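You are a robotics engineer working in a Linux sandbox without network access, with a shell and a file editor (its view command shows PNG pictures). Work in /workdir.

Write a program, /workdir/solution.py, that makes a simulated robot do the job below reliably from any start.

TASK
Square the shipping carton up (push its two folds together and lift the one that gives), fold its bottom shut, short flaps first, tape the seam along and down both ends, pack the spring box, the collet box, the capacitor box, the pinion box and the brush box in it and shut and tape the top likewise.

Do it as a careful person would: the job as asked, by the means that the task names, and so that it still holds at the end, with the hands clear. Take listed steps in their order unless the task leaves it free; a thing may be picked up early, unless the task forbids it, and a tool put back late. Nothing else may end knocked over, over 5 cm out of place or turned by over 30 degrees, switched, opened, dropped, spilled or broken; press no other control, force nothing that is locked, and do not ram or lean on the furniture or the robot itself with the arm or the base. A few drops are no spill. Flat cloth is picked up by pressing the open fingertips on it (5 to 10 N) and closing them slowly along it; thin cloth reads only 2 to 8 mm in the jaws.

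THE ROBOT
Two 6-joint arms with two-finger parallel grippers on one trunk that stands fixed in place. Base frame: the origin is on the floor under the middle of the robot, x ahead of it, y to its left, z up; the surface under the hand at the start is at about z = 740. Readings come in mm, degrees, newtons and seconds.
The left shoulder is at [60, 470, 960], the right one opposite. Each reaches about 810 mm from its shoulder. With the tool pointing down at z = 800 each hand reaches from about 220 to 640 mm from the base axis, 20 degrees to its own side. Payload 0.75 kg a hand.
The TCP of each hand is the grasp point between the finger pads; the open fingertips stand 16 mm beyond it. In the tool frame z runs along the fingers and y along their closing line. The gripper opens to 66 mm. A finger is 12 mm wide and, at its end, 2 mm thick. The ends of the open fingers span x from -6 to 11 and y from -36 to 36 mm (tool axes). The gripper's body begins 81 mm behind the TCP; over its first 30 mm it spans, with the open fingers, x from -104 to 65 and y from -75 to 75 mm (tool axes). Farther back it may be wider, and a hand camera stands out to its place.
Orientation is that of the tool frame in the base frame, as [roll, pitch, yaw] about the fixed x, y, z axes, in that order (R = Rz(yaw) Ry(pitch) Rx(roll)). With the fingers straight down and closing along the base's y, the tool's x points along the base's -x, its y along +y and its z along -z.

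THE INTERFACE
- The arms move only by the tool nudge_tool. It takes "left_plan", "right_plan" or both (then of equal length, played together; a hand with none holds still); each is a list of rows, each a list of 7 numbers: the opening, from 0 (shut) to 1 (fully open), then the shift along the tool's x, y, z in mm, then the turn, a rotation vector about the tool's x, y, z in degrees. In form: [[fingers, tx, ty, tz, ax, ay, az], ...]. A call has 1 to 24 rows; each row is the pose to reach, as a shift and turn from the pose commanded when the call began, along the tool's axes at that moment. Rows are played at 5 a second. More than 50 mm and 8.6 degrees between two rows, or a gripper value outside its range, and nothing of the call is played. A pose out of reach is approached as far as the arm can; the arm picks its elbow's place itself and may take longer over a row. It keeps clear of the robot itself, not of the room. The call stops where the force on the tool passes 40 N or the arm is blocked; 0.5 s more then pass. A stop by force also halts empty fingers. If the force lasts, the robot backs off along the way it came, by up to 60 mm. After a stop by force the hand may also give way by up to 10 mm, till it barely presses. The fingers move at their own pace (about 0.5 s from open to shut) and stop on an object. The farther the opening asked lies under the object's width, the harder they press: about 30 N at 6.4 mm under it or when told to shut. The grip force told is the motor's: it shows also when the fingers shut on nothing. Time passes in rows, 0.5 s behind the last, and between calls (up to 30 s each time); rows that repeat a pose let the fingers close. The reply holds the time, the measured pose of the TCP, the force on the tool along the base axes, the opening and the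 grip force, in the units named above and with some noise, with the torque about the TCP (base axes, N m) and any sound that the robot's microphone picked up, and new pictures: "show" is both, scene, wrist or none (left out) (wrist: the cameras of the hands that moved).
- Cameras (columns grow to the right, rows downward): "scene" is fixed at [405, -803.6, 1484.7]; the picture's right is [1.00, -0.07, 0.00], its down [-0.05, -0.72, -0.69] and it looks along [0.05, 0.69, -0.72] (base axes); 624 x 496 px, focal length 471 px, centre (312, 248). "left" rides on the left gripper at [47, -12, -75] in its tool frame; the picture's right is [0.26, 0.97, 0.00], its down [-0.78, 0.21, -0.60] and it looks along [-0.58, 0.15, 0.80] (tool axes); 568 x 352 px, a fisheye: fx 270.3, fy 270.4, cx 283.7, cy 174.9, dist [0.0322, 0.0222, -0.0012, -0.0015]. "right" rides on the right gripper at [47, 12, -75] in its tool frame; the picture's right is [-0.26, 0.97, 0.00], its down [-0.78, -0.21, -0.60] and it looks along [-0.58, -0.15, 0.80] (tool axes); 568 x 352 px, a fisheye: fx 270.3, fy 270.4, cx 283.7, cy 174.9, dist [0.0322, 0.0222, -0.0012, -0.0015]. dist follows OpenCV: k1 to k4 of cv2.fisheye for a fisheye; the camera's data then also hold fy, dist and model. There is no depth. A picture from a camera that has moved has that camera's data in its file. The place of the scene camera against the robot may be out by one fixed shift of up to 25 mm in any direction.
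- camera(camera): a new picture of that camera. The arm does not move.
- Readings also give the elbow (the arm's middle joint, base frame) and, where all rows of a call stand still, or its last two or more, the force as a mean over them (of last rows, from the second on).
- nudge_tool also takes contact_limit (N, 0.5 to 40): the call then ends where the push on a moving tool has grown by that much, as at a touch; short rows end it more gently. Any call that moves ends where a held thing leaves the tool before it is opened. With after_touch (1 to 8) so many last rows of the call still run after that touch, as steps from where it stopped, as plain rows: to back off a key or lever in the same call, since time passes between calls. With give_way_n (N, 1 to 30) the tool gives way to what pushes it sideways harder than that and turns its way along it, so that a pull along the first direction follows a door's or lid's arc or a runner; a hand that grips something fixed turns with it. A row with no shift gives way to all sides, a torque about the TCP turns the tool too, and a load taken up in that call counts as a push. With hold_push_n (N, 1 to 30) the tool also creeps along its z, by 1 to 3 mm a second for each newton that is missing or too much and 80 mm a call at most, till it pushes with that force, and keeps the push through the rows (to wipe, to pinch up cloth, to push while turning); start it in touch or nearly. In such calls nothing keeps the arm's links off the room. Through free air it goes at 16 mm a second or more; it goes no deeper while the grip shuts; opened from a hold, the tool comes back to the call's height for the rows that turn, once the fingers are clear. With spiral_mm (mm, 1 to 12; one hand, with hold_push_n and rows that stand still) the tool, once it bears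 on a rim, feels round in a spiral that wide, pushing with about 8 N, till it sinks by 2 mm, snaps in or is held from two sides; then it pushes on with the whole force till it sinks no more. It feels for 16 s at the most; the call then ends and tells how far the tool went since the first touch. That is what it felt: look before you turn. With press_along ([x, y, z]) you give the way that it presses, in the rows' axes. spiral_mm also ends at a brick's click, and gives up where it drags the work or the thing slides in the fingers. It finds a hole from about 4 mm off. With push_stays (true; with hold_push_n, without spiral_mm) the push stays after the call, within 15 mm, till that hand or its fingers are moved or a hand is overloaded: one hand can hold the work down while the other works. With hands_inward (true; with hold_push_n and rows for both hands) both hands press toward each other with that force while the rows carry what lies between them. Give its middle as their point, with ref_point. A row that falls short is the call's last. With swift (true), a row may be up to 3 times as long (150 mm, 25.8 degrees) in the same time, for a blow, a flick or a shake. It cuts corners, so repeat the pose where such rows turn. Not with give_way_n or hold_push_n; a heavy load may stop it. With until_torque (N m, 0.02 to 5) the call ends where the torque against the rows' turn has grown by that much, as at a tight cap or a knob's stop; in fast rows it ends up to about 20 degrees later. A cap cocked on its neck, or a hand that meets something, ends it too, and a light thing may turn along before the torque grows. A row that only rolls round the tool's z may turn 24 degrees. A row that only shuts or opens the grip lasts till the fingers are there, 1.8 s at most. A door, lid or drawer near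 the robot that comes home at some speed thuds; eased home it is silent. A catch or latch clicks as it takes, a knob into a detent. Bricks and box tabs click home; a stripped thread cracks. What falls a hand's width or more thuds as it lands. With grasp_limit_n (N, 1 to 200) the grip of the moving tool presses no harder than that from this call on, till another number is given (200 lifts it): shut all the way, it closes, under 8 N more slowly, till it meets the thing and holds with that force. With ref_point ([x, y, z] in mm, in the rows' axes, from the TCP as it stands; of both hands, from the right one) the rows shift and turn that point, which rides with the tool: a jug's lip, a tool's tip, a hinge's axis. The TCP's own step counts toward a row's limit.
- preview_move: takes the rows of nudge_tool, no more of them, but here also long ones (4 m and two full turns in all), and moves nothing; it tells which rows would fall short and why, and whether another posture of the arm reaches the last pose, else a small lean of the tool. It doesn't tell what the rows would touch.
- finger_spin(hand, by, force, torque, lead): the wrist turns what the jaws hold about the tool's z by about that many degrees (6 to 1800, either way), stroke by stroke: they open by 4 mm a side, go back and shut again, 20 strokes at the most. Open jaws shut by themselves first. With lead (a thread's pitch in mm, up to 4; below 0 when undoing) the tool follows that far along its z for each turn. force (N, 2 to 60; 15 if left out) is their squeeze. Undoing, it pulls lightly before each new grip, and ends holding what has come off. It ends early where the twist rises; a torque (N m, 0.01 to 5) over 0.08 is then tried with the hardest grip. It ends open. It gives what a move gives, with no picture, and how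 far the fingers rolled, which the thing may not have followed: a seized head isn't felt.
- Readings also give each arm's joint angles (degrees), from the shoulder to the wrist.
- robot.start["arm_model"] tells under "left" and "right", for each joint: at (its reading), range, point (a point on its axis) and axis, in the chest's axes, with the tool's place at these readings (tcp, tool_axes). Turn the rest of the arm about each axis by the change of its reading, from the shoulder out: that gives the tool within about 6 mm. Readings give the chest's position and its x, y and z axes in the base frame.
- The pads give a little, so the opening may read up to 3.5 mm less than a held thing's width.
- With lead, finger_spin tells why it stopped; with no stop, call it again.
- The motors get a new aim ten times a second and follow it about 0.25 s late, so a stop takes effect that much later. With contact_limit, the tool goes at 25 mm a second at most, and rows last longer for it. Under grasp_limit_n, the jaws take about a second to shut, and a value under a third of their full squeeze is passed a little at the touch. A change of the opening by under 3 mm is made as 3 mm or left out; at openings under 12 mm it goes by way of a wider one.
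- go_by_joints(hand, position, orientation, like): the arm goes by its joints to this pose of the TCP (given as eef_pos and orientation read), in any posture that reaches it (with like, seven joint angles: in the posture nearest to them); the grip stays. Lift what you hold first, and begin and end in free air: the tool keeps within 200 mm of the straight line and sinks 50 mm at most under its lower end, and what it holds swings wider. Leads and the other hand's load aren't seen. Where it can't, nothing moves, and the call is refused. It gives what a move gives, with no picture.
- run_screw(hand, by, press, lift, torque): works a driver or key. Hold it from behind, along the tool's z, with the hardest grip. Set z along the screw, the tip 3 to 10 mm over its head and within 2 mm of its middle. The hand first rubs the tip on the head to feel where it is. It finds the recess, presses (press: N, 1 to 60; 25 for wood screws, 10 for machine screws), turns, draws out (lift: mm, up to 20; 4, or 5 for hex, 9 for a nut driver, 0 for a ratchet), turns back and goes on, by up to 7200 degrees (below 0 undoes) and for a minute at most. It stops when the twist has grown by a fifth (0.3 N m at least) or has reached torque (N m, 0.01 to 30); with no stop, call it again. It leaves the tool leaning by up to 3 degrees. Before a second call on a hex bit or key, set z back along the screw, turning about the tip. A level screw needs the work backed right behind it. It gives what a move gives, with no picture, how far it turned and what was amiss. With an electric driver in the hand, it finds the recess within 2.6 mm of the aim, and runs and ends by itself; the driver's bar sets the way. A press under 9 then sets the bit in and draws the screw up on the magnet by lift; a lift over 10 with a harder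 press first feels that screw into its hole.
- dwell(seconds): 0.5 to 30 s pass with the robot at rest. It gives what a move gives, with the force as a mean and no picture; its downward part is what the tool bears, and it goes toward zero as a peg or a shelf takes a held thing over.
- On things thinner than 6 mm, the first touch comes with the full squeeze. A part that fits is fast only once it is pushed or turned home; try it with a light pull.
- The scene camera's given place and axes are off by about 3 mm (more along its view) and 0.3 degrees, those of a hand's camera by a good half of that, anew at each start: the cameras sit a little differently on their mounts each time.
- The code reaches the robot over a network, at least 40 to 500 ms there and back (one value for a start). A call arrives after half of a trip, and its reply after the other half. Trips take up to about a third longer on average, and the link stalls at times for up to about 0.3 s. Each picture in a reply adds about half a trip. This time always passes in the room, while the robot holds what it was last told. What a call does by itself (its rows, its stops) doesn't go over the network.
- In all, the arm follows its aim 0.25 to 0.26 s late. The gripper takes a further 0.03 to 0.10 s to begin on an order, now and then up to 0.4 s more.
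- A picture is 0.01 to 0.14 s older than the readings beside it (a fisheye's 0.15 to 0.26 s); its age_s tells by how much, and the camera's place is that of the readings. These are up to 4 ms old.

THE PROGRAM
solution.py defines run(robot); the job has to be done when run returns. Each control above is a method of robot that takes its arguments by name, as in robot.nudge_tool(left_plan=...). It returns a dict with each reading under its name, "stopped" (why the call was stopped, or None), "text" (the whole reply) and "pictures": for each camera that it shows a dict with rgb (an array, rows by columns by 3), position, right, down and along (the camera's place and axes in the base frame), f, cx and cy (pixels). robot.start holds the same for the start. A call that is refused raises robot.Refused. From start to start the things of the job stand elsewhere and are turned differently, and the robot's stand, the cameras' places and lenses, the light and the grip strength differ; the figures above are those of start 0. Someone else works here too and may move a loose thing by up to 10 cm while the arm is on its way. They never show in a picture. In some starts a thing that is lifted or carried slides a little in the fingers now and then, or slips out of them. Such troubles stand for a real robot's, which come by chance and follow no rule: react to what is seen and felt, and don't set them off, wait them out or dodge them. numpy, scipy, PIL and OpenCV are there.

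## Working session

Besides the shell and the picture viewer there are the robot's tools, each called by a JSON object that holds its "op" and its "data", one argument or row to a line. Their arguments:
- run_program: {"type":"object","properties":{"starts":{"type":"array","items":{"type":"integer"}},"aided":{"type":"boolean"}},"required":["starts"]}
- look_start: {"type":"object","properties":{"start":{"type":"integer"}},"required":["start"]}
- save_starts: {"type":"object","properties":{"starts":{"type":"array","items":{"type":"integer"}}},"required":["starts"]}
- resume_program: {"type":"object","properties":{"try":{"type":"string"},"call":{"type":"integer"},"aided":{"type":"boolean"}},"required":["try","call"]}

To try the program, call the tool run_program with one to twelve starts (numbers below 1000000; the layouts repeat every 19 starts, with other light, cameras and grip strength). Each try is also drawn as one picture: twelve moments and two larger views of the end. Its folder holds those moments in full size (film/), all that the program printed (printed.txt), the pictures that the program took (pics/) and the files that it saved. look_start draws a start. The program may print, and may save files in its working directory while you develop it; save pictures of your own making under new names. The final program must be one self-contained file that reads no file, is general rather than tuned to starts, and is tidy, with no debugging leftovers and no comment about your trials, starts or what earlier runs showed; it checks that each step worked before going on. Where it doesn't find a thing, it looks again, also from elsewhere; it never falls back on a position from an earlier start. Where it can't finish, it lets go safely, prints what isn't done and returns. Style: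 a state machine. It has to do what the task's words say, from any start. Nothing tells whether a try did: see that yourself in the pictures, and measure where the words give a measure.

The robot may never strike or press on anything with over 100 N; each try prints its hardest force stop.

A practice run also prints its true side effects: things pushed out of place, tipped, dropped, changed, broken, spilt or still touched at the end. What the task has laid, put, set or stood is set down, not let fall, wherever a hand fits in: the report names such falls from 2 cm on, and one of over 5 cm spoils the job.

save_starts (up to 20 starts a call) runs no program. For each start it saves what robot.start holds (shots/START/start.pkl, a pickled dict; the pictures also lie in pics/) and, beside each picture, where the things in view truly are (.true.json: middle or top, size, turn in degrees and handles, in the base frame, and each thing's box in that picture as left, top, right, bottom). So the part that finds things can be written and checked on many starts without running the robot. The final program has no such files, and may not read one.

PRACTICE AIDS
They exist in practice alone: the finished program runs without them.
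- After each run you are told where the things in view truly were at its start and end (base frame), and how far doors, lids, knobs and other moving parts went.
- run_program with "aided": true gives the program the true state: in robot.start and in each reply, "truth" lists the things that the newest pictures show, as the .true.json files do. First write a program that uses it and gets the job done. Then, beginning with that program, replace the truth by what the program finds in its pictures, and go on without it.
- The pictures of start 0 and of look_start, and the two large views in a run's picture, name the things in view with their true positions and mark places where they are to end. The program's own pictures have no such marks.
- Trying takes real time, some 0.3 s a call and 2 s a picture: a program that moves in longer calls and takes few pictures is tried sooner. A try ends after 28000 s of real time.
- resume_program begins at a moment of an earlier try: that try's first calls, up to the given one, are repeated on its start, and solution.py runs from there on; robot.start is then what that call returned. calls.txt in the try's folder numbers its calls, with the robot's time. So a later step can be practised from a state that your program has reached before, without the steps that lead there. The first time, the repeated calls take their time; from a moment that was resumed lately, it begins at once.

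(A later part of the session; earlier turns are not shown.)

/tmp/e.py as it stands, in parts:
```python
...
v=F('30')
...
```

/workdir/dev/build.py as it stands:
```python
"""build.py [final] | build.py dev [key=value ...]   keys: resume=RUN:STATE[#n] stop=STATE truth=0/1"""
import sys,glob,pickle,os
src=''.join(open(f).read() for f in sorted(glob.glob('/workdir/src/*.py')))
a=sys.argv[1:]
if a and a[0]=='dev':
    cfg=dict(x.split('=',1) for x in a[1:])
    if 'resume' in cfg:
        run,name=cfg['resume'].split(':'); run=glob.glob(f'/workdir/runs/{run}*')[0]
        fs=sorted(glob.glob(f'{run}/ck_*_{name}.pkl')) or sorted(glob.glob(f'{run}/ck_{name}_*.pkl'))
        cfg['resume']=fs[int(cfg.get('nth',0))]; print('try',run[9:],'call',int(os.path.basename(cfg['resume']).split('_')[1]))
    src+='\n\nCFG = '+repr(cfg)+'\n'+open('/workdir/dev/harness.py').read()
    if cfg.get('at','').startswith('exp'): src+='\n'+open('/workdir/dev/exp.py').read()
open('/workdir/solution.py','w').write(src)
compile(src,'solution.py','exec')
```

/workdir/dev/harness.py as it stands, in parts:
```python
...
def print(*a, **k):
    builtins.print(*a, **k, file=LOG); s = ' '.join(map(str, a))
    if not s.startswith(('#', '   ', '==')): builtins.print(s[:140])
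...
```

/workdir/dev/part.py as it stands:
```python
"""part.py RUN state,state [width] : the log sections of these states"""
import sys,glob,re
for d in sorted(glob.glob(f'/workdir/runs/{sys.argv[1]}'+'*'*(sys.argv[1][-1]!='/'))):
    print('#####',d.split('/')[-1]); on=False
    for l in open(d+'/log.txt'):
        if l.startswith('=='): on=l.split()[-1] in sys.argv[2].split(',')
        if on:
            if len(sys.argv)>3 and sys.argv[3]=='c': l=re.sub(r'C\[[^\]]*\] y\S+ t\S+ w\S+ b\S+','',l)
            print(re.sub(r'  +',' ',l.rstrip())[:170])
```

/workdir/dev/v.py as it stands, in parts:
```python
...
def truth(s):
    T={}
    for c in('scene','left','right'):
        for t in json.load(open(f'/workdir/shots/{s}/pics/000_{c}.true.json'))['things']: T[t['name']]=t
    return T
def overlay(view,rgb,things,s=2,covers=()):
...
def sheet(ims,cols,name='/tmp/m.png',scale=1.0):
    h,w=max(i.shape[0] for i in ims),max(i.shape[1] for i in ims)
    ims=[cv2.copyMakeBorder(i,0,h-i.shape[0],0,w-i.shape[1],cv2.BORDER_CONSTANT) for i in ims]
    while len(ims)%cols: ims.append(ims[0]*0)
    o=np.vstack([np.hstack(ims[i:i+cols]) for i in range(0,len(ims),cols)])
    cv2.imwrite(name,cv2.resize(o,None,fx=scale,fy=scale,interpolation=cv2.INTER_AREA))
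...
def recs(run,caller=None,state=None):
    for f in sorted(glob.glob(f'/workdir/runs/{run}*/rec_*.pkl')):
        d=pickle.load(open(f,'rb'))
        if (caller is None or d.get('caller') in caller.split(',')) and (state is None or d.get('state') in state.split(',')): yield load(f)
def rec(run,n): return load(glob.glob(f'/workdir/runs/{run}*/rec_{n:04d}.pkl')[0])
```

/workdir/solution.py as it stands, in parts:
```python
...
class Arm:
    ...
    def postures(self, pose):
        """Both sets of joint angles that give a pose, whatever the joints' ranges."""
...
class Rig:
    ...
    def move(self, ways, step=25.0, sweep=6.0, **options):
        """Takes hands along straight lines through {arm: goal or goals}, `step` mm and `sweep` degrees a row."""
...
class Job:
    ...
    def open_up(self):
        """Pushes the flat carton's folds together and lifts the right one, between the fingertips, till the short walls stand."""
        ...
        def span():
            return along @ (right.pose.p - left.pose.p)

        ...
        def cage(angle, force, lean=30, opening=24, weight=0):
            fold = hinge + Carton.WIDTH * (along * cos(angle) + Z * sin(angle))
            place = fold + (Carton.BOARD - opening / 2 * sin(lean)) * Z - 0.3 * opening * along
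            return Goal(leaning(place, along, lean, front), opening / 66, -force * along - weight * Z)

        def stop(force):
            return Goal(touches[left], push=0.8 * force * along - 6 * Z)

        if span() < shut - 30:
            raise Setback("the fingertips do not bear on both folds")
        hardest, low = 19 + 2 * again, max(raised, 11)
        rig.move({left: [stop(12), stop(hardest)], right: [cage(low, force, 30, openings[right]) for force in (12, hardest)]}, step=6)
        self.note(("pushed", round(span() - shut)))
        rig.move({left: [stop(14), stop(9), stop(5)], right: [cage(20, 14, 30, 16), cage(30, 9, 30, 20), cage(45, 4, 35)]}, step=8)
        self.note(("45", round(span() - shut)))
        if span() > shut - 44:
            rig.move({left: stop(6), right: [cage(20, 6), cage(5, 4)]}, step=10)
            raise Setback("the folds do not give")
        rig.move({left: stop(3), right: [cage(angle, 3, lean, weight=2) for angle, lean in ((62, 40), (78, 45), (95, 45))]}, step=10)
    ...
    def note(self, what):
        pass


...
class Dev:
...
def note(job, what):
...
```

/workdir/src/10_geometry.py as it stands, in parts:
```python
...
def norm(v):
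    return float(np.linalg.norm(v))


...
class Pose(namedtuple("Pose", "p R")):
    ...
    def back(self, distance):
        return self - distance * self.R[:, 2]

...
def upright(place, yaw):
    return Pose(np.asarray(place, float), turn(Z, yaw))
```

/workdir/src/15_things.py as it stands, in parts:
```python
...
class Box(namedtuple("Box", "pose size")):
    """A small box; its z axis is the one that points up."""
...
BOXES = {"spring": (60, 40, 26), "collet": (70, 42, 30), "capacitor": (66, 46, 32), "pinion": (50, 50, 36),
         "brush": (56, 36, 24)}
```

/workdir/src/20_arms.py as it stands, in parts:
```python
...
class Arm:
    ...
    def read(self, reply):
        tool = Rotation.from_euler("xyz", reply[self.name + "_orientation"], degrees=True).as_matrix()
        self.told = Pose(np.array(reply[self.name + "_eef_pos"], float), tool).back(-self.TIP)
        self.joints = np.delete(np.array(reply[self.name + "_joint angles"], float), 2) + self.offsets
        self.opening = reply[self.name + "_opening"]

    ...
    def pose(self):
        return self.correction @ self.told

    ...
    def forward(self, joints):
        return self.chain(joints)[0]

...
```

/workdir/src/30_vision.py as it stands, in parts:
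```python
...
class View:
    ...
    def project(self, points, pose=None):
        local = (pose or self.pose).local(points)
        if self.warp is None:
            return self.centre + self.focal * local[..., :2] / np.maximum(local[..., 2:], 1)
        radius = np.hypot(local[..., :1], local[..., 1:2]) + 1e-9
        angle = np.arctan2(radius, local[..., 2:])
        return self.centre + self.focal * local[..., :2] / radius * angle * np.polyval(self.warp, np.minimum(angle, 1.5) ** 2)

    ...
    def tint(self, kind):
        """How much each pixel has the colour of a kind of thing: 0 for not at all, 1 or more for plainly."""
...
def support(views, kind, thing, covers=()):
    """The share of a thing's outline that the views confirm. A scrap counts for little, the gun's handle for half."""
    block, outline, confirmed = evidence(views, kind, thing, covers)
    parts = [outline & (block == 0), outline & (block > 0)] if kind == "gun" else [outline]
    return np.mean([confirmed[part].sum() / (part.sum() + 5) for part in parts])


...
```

```bash
cd /workdir; cat > /tmp/a.py <<'E'
exec(open('/workdir/dev/v.py').read())
r=rec('096_start1',93) if 0 else next(recs('096_start9'))
A={a.name:a for a in r.arms}
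rows=[]
for f in glob.glob('/workdir/runs/09[56]*/plays.txt'):
    for l in open(f):
        n,st,name,synced,loaded,aim,drift,trim,push,joints,sent=eval(l)
        if not synced: continue
        a=A[name]; e=np.array(sent)-joints
        d=norm(a.forward(np.array(sent)).back(16).p-a.forward(np.array(joints)).back(16).p)
        rows.append((d,f.split('/')[-2],n,st,name,e,push))
rows.sort(key=lambda r:-r[0])
for r in rows[:14]: print(round(r[0]),*r[1:5],r[5].round(1),np.round(r[6]))
print()
rows.sort(key=lambda r:-abs(r[5][0]))
for r in rows[:10]: print(round(r[0]),*r[1:5],r[5].round(1),np.round(r[6]))
E
python /tmp/a.py; sed -n 100,104p runs/096_start1/calls.txt | cut -c1-600
```

```text
69 096_start6 129 open_up right [ 7.3 -1.5 -0.2  2.7  0.8 -0.3] [-2. 19.  0.]
64 096_start8 89 open_up right [ 7.2 -1.6 -0.   2.9  1.1 -0.2] [-1. 19.  0.]
58 096_start10 170 fold_long left [ 4.1 -1.7 -0.4  0.9  0.4  0. ] [-5. -4. -2.]
57 096_start10 56 open_up right [ 6.4 -1.5  0.2  2.6  1.1  0. ] [-1. 19.  0.]
57 095_start0 261 fold_long left [ 3.9 -2.  -0.3  0.9  0.3 -0.2] [-6. -5. -3.]
56 096_start9 228 fold_long left [ 3.7 -2.  -0.2  1.   0.5 -0.1] [-4. -4. -2.]
56 096_start6 243 fold_long left [ 4.  -1.9  0.   1.1  0.5 -0. ] [-6. -5. -3.]
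55 096_start8 203 fold_long left [ 4.  -1.6 -0.4  0.8  0.4  0.1] [-6. -5. -3.]
55 096_start8 202 fold_long left [ 3.9 -1.7 -0.4  0.7  0.8  0. ] [-5. -4. -2.]
55 096_start9 109 open_up right [ 6.3 -1.5 -1.2  2.2  1.   0.1] [ 1. 19.  0.]
54 096_start6 433 tape right [-4.9  0.6  1.7  1.7  0.7 -0.7] [ 5. -6. -1.]
54 095_start0 260 fold_long left [ 3.7 -2.2  0.   0.8  0.4  0.1] [-4. -3. -2.]
54 096_start6 242 fold_long left [ 3.9 -2.  -0.   0.9  0.3  0.1] [-5. -4. -2.]
53 096_start9 229 fold_long left [ 3.6 -1.7 -0.2  1.1  0.5 -0.1] [-6. -5. -3.]

14 096_start6 519 place left [ 8.5  0.8 -0.9 -4.5 -0.9  4.6] [0. 0. 0.]
69 096_start6 129 open_up right [ 7.3 -1.5 -0.2  2.7  0.8 -0.3] [-2. 19.  0.]
64 096_start8 89 open_up right [ 7.2 -1.6 -0.   2.9  1.1 -0.2] [-1. 19.  0.]
57 096_start10 56 open_up right [ 6.4 -1.5  0.2  2.6  1.1  0. ] [-1. 19.  0.]
55 096_start9 109 open_up right [ 6.3 -1.5 -1.2  2.2  1.   0.1] [ 1. 19.  0.]
54 096_start6 433 tape right [-4.9  0.6  1.7  1.7  0.7 -0.7] [ 5. -6. -1.]
50 096_start9 109 open_up left [ 4.7 -0.3 -1.   1.8 -0.2  0.3] [ -1. -15.  -6.]
48 096_start6 131 open_up right [ 4.6 -0.6 -1.4  1.7 -0.5  0.9] [-0.  3. -2.]
48 096_start6 432 tape right [-4.6 -1.6  0.4 -0.8  1.2 -2.3] [ 5. -6.  0.]
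48 096_start6 431 tape right [-4.4 -1.7  0.3 -0.8  1.2 -2.3] [ 5. -6.  0.]
100 255.9 s nudge_tool
101 257.6 s nudge_tool
102 259.3 s nudge_tool
103 262.8 s nudge_tool
104 264.3 s nudge_tool
```

```bash
cd /workdir; cat > dev/exp.py <<'E'
import inspect as _i, textwrap
def variant(name, *pairs):
    src = open('solution.py').read(); a = src.index(f'    def {name}(self'); b = src.index('\n    def ', a + 10)
    t = textwrap.dedent(src[a:b])
    for x, y in zip(pairs[::2], pairs[1::2]):
        assert x in t, x
        t = t.replace(x, y)
    exec(t, globals()); setattr(Job, name, globals()[name])
def exp(job):
    Dev.state = 'open_up'; job.tries['open_up'] = 1
    variant('open_up', '    hardest, low = 19', '''    for force in (8, 10, 12, 14, 16, 18, 20, 22, 24, 26):
        rig.move({left: stop(force), right: cage(11, force, 30, openings[right])}, step=6)
        self.note((force, round(span() - shut), *[(a.postures(a.sent + a.base)[0] + a.offsets - a.joints)[0].round(1) for a in rig.arms]))
    return
    hardest, low = 19''')
    try: job.open_up()
    except Setback as e: print(e)
E
python dev/build.py dev resume=096_start1:open_up at=exp
```

```text
try runs/096_start1 call 93
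```

{"op": "resume_program", "data": {
  "try": "runs/096_start1",
  "call": 93,
  "aided": true
}}

```text
start 1: the program ran to its end; ended at 273 s after 17 calls; force stops 0; side effects: sp carton is still touched; sp carton right is still touched; sp carton back is still touched; sp carton left is still touched; picture: runs/097_start1/film.png
truly, at the start (base frame, mm): shipping carton middle [499.0, -151.0, 742.0], turned -73.0 degrees; spring box middle [354.0, 261.0, 753.0], turned -102.0 degrees; shipping carton inside top [458.0, -163.0, 818.0], turned -73.0 degrees; collet box middle [385.0, 162.0, 755.0], turned -50.0 degrees; capacitor box middle [387.0, 47.0, 756.0], turned 134.0 degrees; pinion box middle [475.0, 183.0, 758.0], turned 106.0 degrees; brush box middle [551.0, 96.0, 752.0], turned -33.0 degrees; shipping carton left bottom flap middle [410.0, -141.0, 748.0], turned to 0.0 degrees (shut 90.0, open 0.0); shipping carton front bottom flap middle [416.0, -176.0, 742.0], turned to 0.0 degrees (shut 90.0, open 0.0); shipping carton back bottom flap middle [458.0, -319.0, 751.0], turned to 0.0 degrees (shut 90.0, open 0.0); shipping carton left wall middle [489.0, -117.0, 748.0], turned to 2.0 degrees (shut 90.0, open 0.0); shipping carton back wall middle [541.0, -295.0, 751.0], turned to 178.0 degrees (shut 90.0, open 0.0); shipping carton left top flap middle [568.0, -94.0, 748.0], turned to 0.0 degrees (shut 90.0, open 0.0); shipping carton front top flap middle [581.0, -127.0, 742.0], turned to 0.0 degrees (shut 90.0, open 0.0); shipping carton back top flap middle [624.0, -270.0, 751.0], turned to 0.0 degrees (shut 90.0, open 0.0)
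truly, at the end (base frame, mm): shipping carton middle [467.0, -114.0, 746.0], turned -80.0 degrees; spring box middle [354.0, 261.0, 753.0], turned -102.0 degrees; shipping carton inside top [425.0, -119.0, 822.0], turned -80.0 degrees; collet box middle [385.0, 162.0, 755.0], turned -50.0 degrees; capacitor box middle [440.0, 255.0, 756.0], turned 1.0 degrees; pinion box middle [475.0, 183.0, 758.0], turned 106.0 degrees; brush box middle [551.0, 96.0, 752.0], turned -33.0 degrees; shipping carton left wall middle [461.0, -78.0, 761.0], turned to 9.8 degrees (shut 90.0, open 0.0); shipping carton right wall middle [498.0, -295.0, 765.0], turned to 9.8 degrees (shut 90.0, open 0.0); shipping carton left bottom flap middle [379.0, -92.0, 761.0], turned to 0.0 degrees (shut 90.0, open 0.0); shipping carton right bottom flap middle [417.0, -309.0, 765.0], turned to 0.0 degrees (shut 90.0, open 0.0); shipping carton left top flap middle [542.0, -64.0, 761.0], turned to 0.0 degrees (shut 90.0, open 0.0); shipping carton back wall middle [492.0, -259.0, 781.0], turned to 170.2 degrees (shut 90.0, open 0.0); shipping carton right top flap middle [579.0, -281.0, 766.0], turned to -0.0 degrees (shut 90.0, open 0.0); shipping carton front bottom flap middle [382.0, -129.0, 746.0], turned to 0.1 degrees (shut 90.0, open 0.0); shipping carton back bottom flap middle [407.0, -273.0, 781.0], turned to 0.0 degrees (shut 90.0, open 0.0)
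truly, parts that move: shipping carton left bottom flap turns from 90 (shut) to 0 (open) degrees: 0 at the start, 0 to 0 on the way, 0 at the end; shipping carton front bottom flap turns from 90 (shut) to 0 (open) degrees: 0 at the start, 0 to 0.1 on the way, 0.1 at the end; shipping carton back bottom flap turns from 90 (shut) to 0 (open) degrees: 0 at the start, 0 to 0 on the way, 0 at the end; shipping carton left wall turns from 90 (shut) to 0 (open) degrees: 2 at the start, 2 to 15 on the way, 9.8 at the end; shipping carton back wall turns from 90 (shut) to 0 (open) degrees: 178 at the start, 165 to 178 on the way, 170.2 at the end; shipping carton left top flap turns from 90 (shut) to 0 (open) degrees: 0 at the start, 0 to 0 on the way, 0 at the end; shipping carton front top flap turns from 90 (shut) to 0 (open) degrees: 0 at the start, 0 to 0 on the way, 0 at the end; shipping carton back top flap turns from 90 (shut) to 0 (open) degrees: 0 at the start, 0 to 0 on the way, 0 at the end
!! STOP 110 stopped in row 3 (right hand): the arm was blocked (hand on something outside); the commanded pose is now the measured one
stopped in row 3 (right hand): the arm was blocked (hand on something outside); the commanded pose is now the measured one
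end r=25 cpu=1
```

```bash
cd /workdir; cat $(ls -d runs/* | tail -1)/log.txt | cut -c1-200
```

```text
   locate 0.96 d[1 1 0] y-1 w0 b0/0/0/-0  C[ 476 -185  746] y-80 t0 w2 b0/0/0/0 
#100 ('down', 409) l[-3  2  0]o4 r[-2 -2 -3]o14 C[ 476 -185  746] y-80 t0 w2 b0/0/0/0
#101 ('touch', -3) l[-8 -6  0]o4 r[ 0 -1  0]o14 C[ 475 -188  746] y-79 t0 w2 b0/0/0/0
#102 ('touch', -4) l[0 0 0]o3 r[-1  1  0]o13 
#103 (8, -9, np.float64(1.6), np.float64(4.1)) l[0 0 0]o2 r[  3 -10   2]o13 C[ 475 -185  761] y-79 t0 w14 b0/0/0/0
#104 (10, -9, np.float64(1.9), np.float64(4.6)) l[0 0 0]o2 r[ 2 -9  4]o12 C[ 475 -185  762] y-79 t0 w14 b0/0/0/0
#105 (12, -10, np.float64(2.2), np.float64(5.1)) l[0 0 0]o2 r[ 2 -8  5]o12 C[ 474 -185  763] y-79 t0 w14 b0/0/0/0
#106 (14, -11, np.float64(2.6), np.float64(5.7)) l[1 1 0]o2 r[ 1 -8  5]o12 C[ 474 -185  763] y-79 t0 w15 b0/0/0/0
#107 (16, -11, np.float64(3.0), np.float64(6.3)) l[1 1 0]o2 r[ 0 -7  6]o12 C[ 474 -185  763] y-80 t0 w15 b0/0/0/0
#108 (18, -12, np.float64(3.3), np.float64(6.8)) l[1 1 0]o2 r[ 0 -7  6]o12 C[ 474 -184  763] y-80 t0 w15 b0/0/0/0
#109 (20, -12, np.float64(3.7), np.float64(7.3)) l[2 2 0]o1 r[-1 -6  6]o12 C[ 474 -183  763] y-80 t0 w15 b0/0/0/0
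!! STOP 110 stopped in row 3 (right hand): the arm was blocked (hand on something outside); the commanded pose is now the measured one
stopped in row 3 (right hand): the arm was blocked (hand on something outside); the commanded pose is now the measured one
end r=25 cpu=1
```

```bash
cd /workdir; python dev/part.py 096_start8/ swing,turn_over,place,splay | tail -42; python dev/part.py 096_start10/ splay,place | tail -22
```

```text
#104 (1, 25, -40, -55, 1) r[0 0 3]o66 C[ 479 -188 817] y-86 t0 w77 b-0/0/0/0
#105 around r[0 0 2]o66 C[ 480 -188 817] y-86 t0 w77 b-0/0/0/0
#107 pinched r[ 2 -1 3]o2 C[ 457 -185 846] y-88 t17 w70 b-0/-7/-0/0
#109 carried r[-1 0 3]o2 C[ 449 -157 875] y-45 t5 w73 b-0/-3/-1/0
 carton 0.92 d[3 4 0] y-0 w1 b1/4/1/-2 C[ 441 -163 864] y-43 t0 w74 b-0/1/-1/0
== #531 t=1394 r=1053 swing
#533 [(48, -1), (25, -1)] l[-1 1 1]o66 r[2 2 6]o66
 locate 0.88 d[2 4 0] y-0 w1 b0/-0/0/-0 C[ 535 -182 864] y-23 t0 w89 b90/90/90/90
#537 22 l[1 1 4]o66 r[0 2 0]o66
#538 0 l[-4 -2 4]o66 r[0 4 2]o66 C[ 537 -182 864] y-22 t0 w89 b90/90/90/90
#540 0 l[-5 -4 5]o66 r[3 0 2]o66 C[ 443 -143 864] y-68 t0 w89 b90/90/90/90
#541 25 l[-1 -1 7]o66 r[0 1 0]o66 C[ 442 -142 864] y-69 t0 w89 b90/90/90/90
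 carton 0.92 d[2 3 0] y0 w1 b0/0/0/-0 C[ 442 -142 864] y-69 t0 w89 b90/90/90/90
== #547 t=1428 r=1078 turn_over
#551 [(8, 0, -180), (8, 0, -180)] l[-1 1 -3]o0 r[0 1 3]o0
 locate 0.95 d[-1 1 0] y-0 w1 b0/0/0/-0 C[ 442 -142 864] y-69 t0 w89 b90/90/90/90
#558 squeezed l[ 1 1 -1]o0 r[ 1 -2 0]o0
#559 (0,) l[ 0 1 -4]o0 r[ 2 -2 -1]o0 C[ 442 -143 907] y-69 t0 w89 b90/90/90/90
#560 (45,) l[-1 0 -3]o0 r[ 1 -1 1]o0 C[ 433 -146 892] y-69 t45 w89 b90/90/90/90
#561 (90,) l[-2 -1 -2]o0 r[0 0 1]o0 C[ 459 -135 851] y-68 t1 w89 b90/90/90/90
#562 (90,) l[ 0 1 -1]o0 r[1 1 2]o0 C[ 460 -134 823] y-68 t1 w89 b90/90/90/90
 carton 0.93 d[0 2 0] y-0 w-0 b1/-1/2/1 C[ 457 -129 819] y-68 t0 w91 b-0/4/-0/1
== #571 t=1490 r=1120 place
 locate 0.91 d[-1 0 0] y-0 w-1 b-1/-2/3/2 C[ 457 -129 819] y-68 t0 w91 b-0/4/-0/1
#575 (1, 45, 0, -55, 1) r[-1 1 0]o66 C[ 457 -129 819] y-68 t0 w91 b-0/4/-0/1
#576 around r[0 1 1]o66
#578 pinched r[ 2 -1 -1]o2 C[ 409 -152 862] y-69 t32 w91 b-0/-10/-0/1
#579 carried r[2 0 4]o2 C[ 451 -159 797] y-44 t4 w91 b-0/-2/-0/1
 carton 0.94 d[2 3 0] y-0 w0 b1/3/-1/-1 C[ 448 -165 790] y-45 t0 w91 b-0/-6/-0/1
== #588 t=1532 r=1149 splay
#590 [(-45, 0), (30, 5)] l[0 0 3]o0 r[0 1 2]o0 C[ 448 -165 790] y-45 t0 w91 b-0/-6/-0/1
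 locate 0.87 d[2 2 0] y-0 w1 b1/1/-0/-0 C[ 448 -165 790] y-45 t0 w91 b-0/-6/-0/1
#596 [0. 0.] l[-1 -1 -1]o0 r[-2 3 0]o0 C[ 444 -168 790] y-46 t0 w91 b-0/-22/-0/-11
#597 [0.2 0. ] l[-3 -1 -3]o0 r[-4 2 0]o0 C[ 444 -167 790] y-46 t0 w91 b-0/-32/-0/-23
#598 [ 0.5 -0.2] l[-7 -5 -1]o0 r[-2 3 2]o0 C[ 444 -167 790] y-46 t0 w91 b-0/-41/-0/-33
#599 [1.8 0.2] l[-6 -2 -2]o0 r[-2 3 1]o0 C[ 444 -167 790] y-46 t0 w91 b-0/-44/-0/-34
#600 [2.4 0.4] l[ 17 24 -18]o0 r[-3 -1 1]o0 C[ 436 -175 797] y-45 t6 w91 b-0/-41/-0/-31
#601 [-2. 0.3] l[12 14 -5]o0 r[0 1 3]o0 C[ 434 -177 797] y-46 t5 w91 b-0/-41/-0/-45
#602 [-2. 0.8] l[ 2 10 -15]o0 r[-4 -3 -6]o0 C[ 396 -212 791] y-50 t1 w91 b-0/-33/-0/-23
#603 [-2. -0.6] l[ -3 10 -22]o0 r[ 1 -1 2]o0 C[ 396 -212 790] y-50 t0 w91 b-0/-33/-0/-25
 carton 0.91 d[2 2 0] y-1 w1 b-1/1/0/-1 C[ 396 -212 790] y-49 t0 w91 b-0/-33/-0/-22 4s
== #611 t=1592 r=1190 place
#76 carried r[ 0 -2 -2]o2 C[ 446 -158 868] y-43 t3 w73 b-0/-1/0/0
 carton 0.81 d[ 3 -1 0] y-0 w-1 b2/2/-2/1 C[ 445 -159 864] y-43 t0 w73 b-0/1/0/0
== #318 t=902 r=676 place
 locate 0.95 d[ 1 -1 0] y0 w1 b1/-1/-2/2 C[ 457 -134 819] y-68 t0 w92 b-0/0/-0/0
#322 (1, 25, 0, -55, 1) r[-2 0 -1]o66 C[ 457 -134 819] y-68 t0 w92 b-0/0/-0/0
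#323 around r[ 0 -1 1]o66
#325 pinched r[ 1 -3 -1]o2 C[ 424 -150 840] y-69 t23 w92 b-0/-3/-0/0
#326 carried r[ 2 -1 3]o2 C[ 446 -158 801] y-45 t4 w92 b-0/-4/-0/0
 carton 0.89 d[ 4 -2 0] y-0 w-1 b4/2/-4/2 C[ 443 -162 790] y-45 t0 w92 b-0/-1/-0/0
== #335 t=948 r=706 splay
#337 [(-45, 0), (30, 5)] l[-1 0 4]o0 r[-1 0 1]o0 C[ 443 -162 790] y-45 t0 w92 b-0/-1/-0/0
 locate 0.92 d[ 4 -1 0] y0 w-1 b7/1/-5/2 C[ 443 -162 790] y-45 t0 w92 b-0/-1/-0/0
#345 [0. 0.] l[-5 -3 -3]o0 r[-2 3 0]o0 C[ 439 -162 790] y-48 t0 w92 b-0/-15/-0/-14
#346 [0.9 0.1] l[-2 1 -6]o0 r[-4 3 0]o0 C[ 437 -163 790] y-48 t0 w92 b-0/-32/-0/-25
#347 [ 0.6 -0.2] l[-8 -5 -2]o0 r[-3 4 2]o0 C[ 437 -163 790] y-48 t0 w92 b-0/-38/-0/-35
#348 [1.9 0.2] l[-7 -3 -3]o0 r[-3 3 1]o0 C[ 438 -162 790] y-48 t0 w92 b-0/-41/-0/-36
#349 [2.5 0.4] l[ 9 14 -13]o0 r[-2 1 2]o0 C[ 437 -163 790] y-48 t0 w92 b-0/-74/-0/-51
#350 [-1.4 0.5] l[ 5 9 -9]o0 r[-2 1 2]o0 C[ 437 -163 790] y-48 t0 w92 b-0/-81/-0/-64
#351 [-2. 0.9] l[ 2 6 -8]o0 r[-3 0 -3]o0 C[ 437 -163 790] y-48 t0 w92 b-0/-92/-0/-83
#352 [-2. 0.2] l[ 1 9 -14]o0 r[-2 1 -3]o0 C[ 437 -162 790] y-47 t0 w92 b-0/-108/-4/-97
 carton 0.90 d[ 1 -1 0] y0 w-1 b2/-3/-2/-1 C[ 420 -188 790] y-47 t0 w92 b-0/-64/-1/-58
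== #360 t=1013 r=751 place
```

```bash
cd /workdir; python dev/part.py 096_start9/ pack,seek c | grep -v "locate 0\.\| carton 0"; python dev/part.py 096_start9/ fold_short,fold_long | tail -22
```

```text
##### 
== #34 t=88 r=60 seek
 find gun 0.92 d[ 3 -4 0] y-1
 find spr 0.94 d[0 0 0] y-2
 find col 0.83 d[-19 -6 0] y-2
 find cap 0.94 d[ 5 -1 0] y-10
 find pin 0.95 d[ 1 -1 0] y-1
 find bru 0.94 d[ 0 -1 0] y-4
 free_places 936 [ 285. -450.] [585. 315.]
== #436 t=1079 r=774 pack
 locate bru 0.90 d[-2 -1 0] y-1
#443 ('picked', 'brush', (0, 0, 0)) l[-1 -1 2]o35
#449 ('down', 'brush') l[-2 0 2]o35 box[-201 103 -38] y-42 t1
 locate bru 0.90 d[-1 0 0] y-0
== #455 t=1128 r=800 pack
 locate bru 0.88 d[-2 0 0] y0
#467 ('picked', 'brush', (0, 19, 0)) r[-1 0 -1]o35
#477 ('down', 'brush') r[-5 -4 -3]o35 box[ 76 -39 -28] y1 t8
== #486 t=1186 r=839 pack
 locate pin 0.90 d[-3 1 0] y-1
#494 ('picked', 'pinion', (0, 0, 0)) l[ 0 2 -1]o49
#498 ('down', 'pinion') l[-3 3 0]o49 box[-205 108 -32] y-42 t0
 locate pin 0.90 d[-2 -1 0] y-0
== #504 t=1234 r=863 pack
 locate pin 0.88 d[-1 3 0] y-0
#514 ('picked', 'pinion', (3, -10, 0)) r[0 0 0]o49
#526 ('down', 'pinion') r[-1 -1 -2]o49 box[ 7 -33 -26] y1 t7
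== #534 t=1290 r=903 pack
 locate spr 0.91 d[-2 0 0] y-1
#541 ('picked', 'spring', (0, 0, 0)) l[ 0 -1 1]o39
#546 ('down', 'spring') l[0 3 1]o39 box[-211 117 -37] y-40 t0
 locate spr 0.91 d[0 0 0] y-0
== #552 t=1337 r=927 pack
 locate spr 0.89 d[-2 0 0] y-0
#562 ('picked', 'spring', (0, 19, 0)) r[-1 1 -1]o39
#575 ('down', 'spring') r[0 1 1]o39 box[-71 -33 -22] y0 t7
== #583 t=1401 r=969 pack
 locate col 0.46 d[ 5 -20 0] y-1
pack: the collet box is not where it was
== #590 t=1422 r=979 seek
 find col 0.83 d[-19 -5 0] y-2
== #599 t=1439 r=989 pack
 locate col 0.48 d[ 5 -20 0] y-1
pack: the collet box is not where it was
== #605 t=1454 r=996 seek
 find col 0.74 d[ -8 -15 20] y-0
== #614 t=1471 r=1007 pack
 locate col 0.62 d[-17 -6 20] y-23
#620 ('picked', 'collet', (0, 0, 0)) l[-1 1 0]o0
pack: the fingers have missed the collet box
== #623 t=1492 r=1016 seek
 find col 0.82 d[0 0 0] y-1
== #632 t=1509 r=1027 pack
 locate col 0.92 d[-3 -2 0] y-0
#638 ('picked', 'collet', (0, 0, 0)) l[-1 -1 1]o41
#643 ('down', 'collet') l[0 1 1]o41 box[-205 126 -35] y-42 t0
 locate col 0.92 d[-3 -1 0] y-0
== #649 t=1550 r=1049 pack
 locate col 0.92 d[4 1 0] y-0
#659 ('picked', 'collet', (2, -11, 12)) r[-2 -1 -2]o43
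#670 ('down', 'collet') r[-1 -3 -4]o42 box[-24 27 -24] y-5 t7
== #678 t=1604 r=1089 pack
 locate cap 0.92 d[-3 1 0] y-1
#685 ('picked', 'capacitor', (0, 0, 0)) l[0 0 2]o44
#691 ('down', 'capacitor') l[ 0 -1 2]o44 box[-204 123 -34] y-41 t0
 locate cap 0.92 d[-2 -1 0] y-1
== #697 t=1653 r=1116 pack
 locate cap 0.92 d[5 1 0] y-1
#707 ('picked', 'capacitor', (2, -11, 12)) r[ 0 0 -2]o47
#718 ('down', 'capacitor') r[-2 0 -3]o47 box[ 32 27 -23] y-10 t7
#785 [-1.6 0.2] l[-6 -4 -3]o0 r[2 0 2]o0 C[ 424 -173 790] y-47 t0 w93 b82/-26/86/-39
#786 [-2. -0.1] l[-8 -4 -6]o0 r[ 3 -1 2]o0 C[ 424 -172 790] y-47 t0 w93 b82/-12/86/-26
#787 [-2. -0.5] l[-5 -2 -6]o0 r[2 0 2]o0 C[ 424 -172 790] y-47 t0 w93 b82/1/86/-12
#788 [-2. -0.7] l[-4 -2 -4]o0 r[ 2 -1 1]o0 C[ 423 -174 790] y-46 t0 w92 b82/16/87/4
#789 [-2. -0.8] l[-6 -1 -2]o0 r[ 1 -4 -1]o0 C[ 429 -168 790] y-43 t0 w92 b82/34/88/9
#790 [-2. -0.5] l[9 7 3]o0 r[-1 -6 -3]o0 C[ 434 -167 790] y-43 t0 w91 b84/36/87/17
#791 [ 0.1 -0. ] l[-38 -17 -12]o0 r[ 1 -1 -1]o0 C[ 429 -167 790] y-40 t0 w91 b86/54/88/26
#792 [-2. -0.2] l[-32 -15 -7]o0 r[ 1 1 -1]o0 C[ 429 -167 790] y-40 t0 w91 b87/57/88/41
#793 [-2. -0.5] l[-29 -13 -8]o0 r[-1 0 -1]o0 C[ 429 -167 790] y-40 t0 w91 b88/68/89/56
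#794 [-2. -0.7] l[-18 -4 -8]o0 r[1 0 3]o0 C[ 431 -166 790] y-40 t0 w91 b89/82/89/68
#795 [-2. -0.2] l[-12 0 -4]o0 r[ 2 0 10]o0 C[ 432 -167 790] y-40 t0 w91 b92/90/94/76
#796 [-2. 1.8] l[-12 -1 -5]o0 r[ 3 0 10]o0 C[ 433 -167 790] y-40 t0 w91 b94/91/98/77
#797 [-2. 3.7] l[-12 -1 -5]o0 r[ 3 0 10]o0
 carton 0.94 d[ 2 -2 0] y0 w-0 b0/2/-3/0 C[ 440 -164 790] y-42 t0 w91 b87/45/88/36
== #805 t=1931 r=1323 fold_long
#808 [(-42, 38), (15, 32)] l[-1 -2 4]o0 r[ 0 -1 0]o0 C[ 440 -164 790] y-42 t0 w91 b87/45/88/36
 locate 0.92 d[-1 0 0] y0 w-0 b-1/0/-5/0 C[ 440 -164 790] y-42 t0 w91 b87/45/88/36
#815 [0. 0.] l[2 2 0]o0 r[-1 -1 -2]o0 C[ 440 -164 790] y-42 t0 w91 b90/90/90/47
#816 [-0. -0.1] l[2 2 0]o0 r[-1 -1 -2]o0 C[ 440 -164 790] y-42 t0 w91 b90/90/90/61
#817 [-0. -0.3] l[2 2 0]o0 r[-1 -1 -2]o0 C[ 440 -164 790] y-42 t0 w91 b90/90/90/76
#818 [-0. -0.5] l[2 2 0]o0 r[0 0 0]o0 C[ 440 -164 790] y-42 t0 w91 b90/90/90/88
 carton 0.95 d[2 0 0] y0 w-1 b-0/1/-2/0 C[ 440 -165 790] y-42 t0 w91 b88/48/88/48
```

```bash
cd /workdir; cat > /tmp/a.py <<'E'
exec(open('/workdir/dev/v.py').read())
ims=[]
def crop(v,things,p,half=60,s=4,kind='collet'):
    im=overlay(v,v.rgb,things,s); c=((v.project(p)+.5)*s).astype(int)
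    im=cv2.copyMakeBorder(im,*[half*s]*4,cv2.BORDER_CONSTANT); c=np.clip(c,0,v.size*s)
    t=cv2.resize((np.clip(v.tint(kind),0,1)*255).astype(np.uint8),None,fx=s,fy=s); t=cv2.cvtColor(cv2.copyMakeBorder(t,*[half*s]*4,cv2.BORDER_CONSTANT),cv2.COLOR_GRAY2BGR)
    return [a[c[1]:c[1]+2*half*s,c[0]:c[0]+2*half*s] for a in (im,t)]
for r in recs('096_start9','seek,pick'):
    if r.n<50 or 585<r.n<600:
        t=r.truth['collet box']; b=Box(upright(np.array(t['centre'])+r.gauge,t['yaw']),np.array(BOXES['collet'],float))
        print(r.name,r.caller,support(r.views,'collet',b))
        for v in r.views:
            if v.name!='right': ims+=crop(v,[('collet',b)],b.pose.p,50,3)
sheet(ims,6)
E
python /tmp/a.py
```

```text
096_start9:37 seek 0.0
096_start9:42 seek 0.8275862068965517
096_start9:45 pick 0.0
096_start9:587 pick 0.9180327868852459
096_start9:594 seek 0.0
096_start9:599 seek 0.8275862068965517
```

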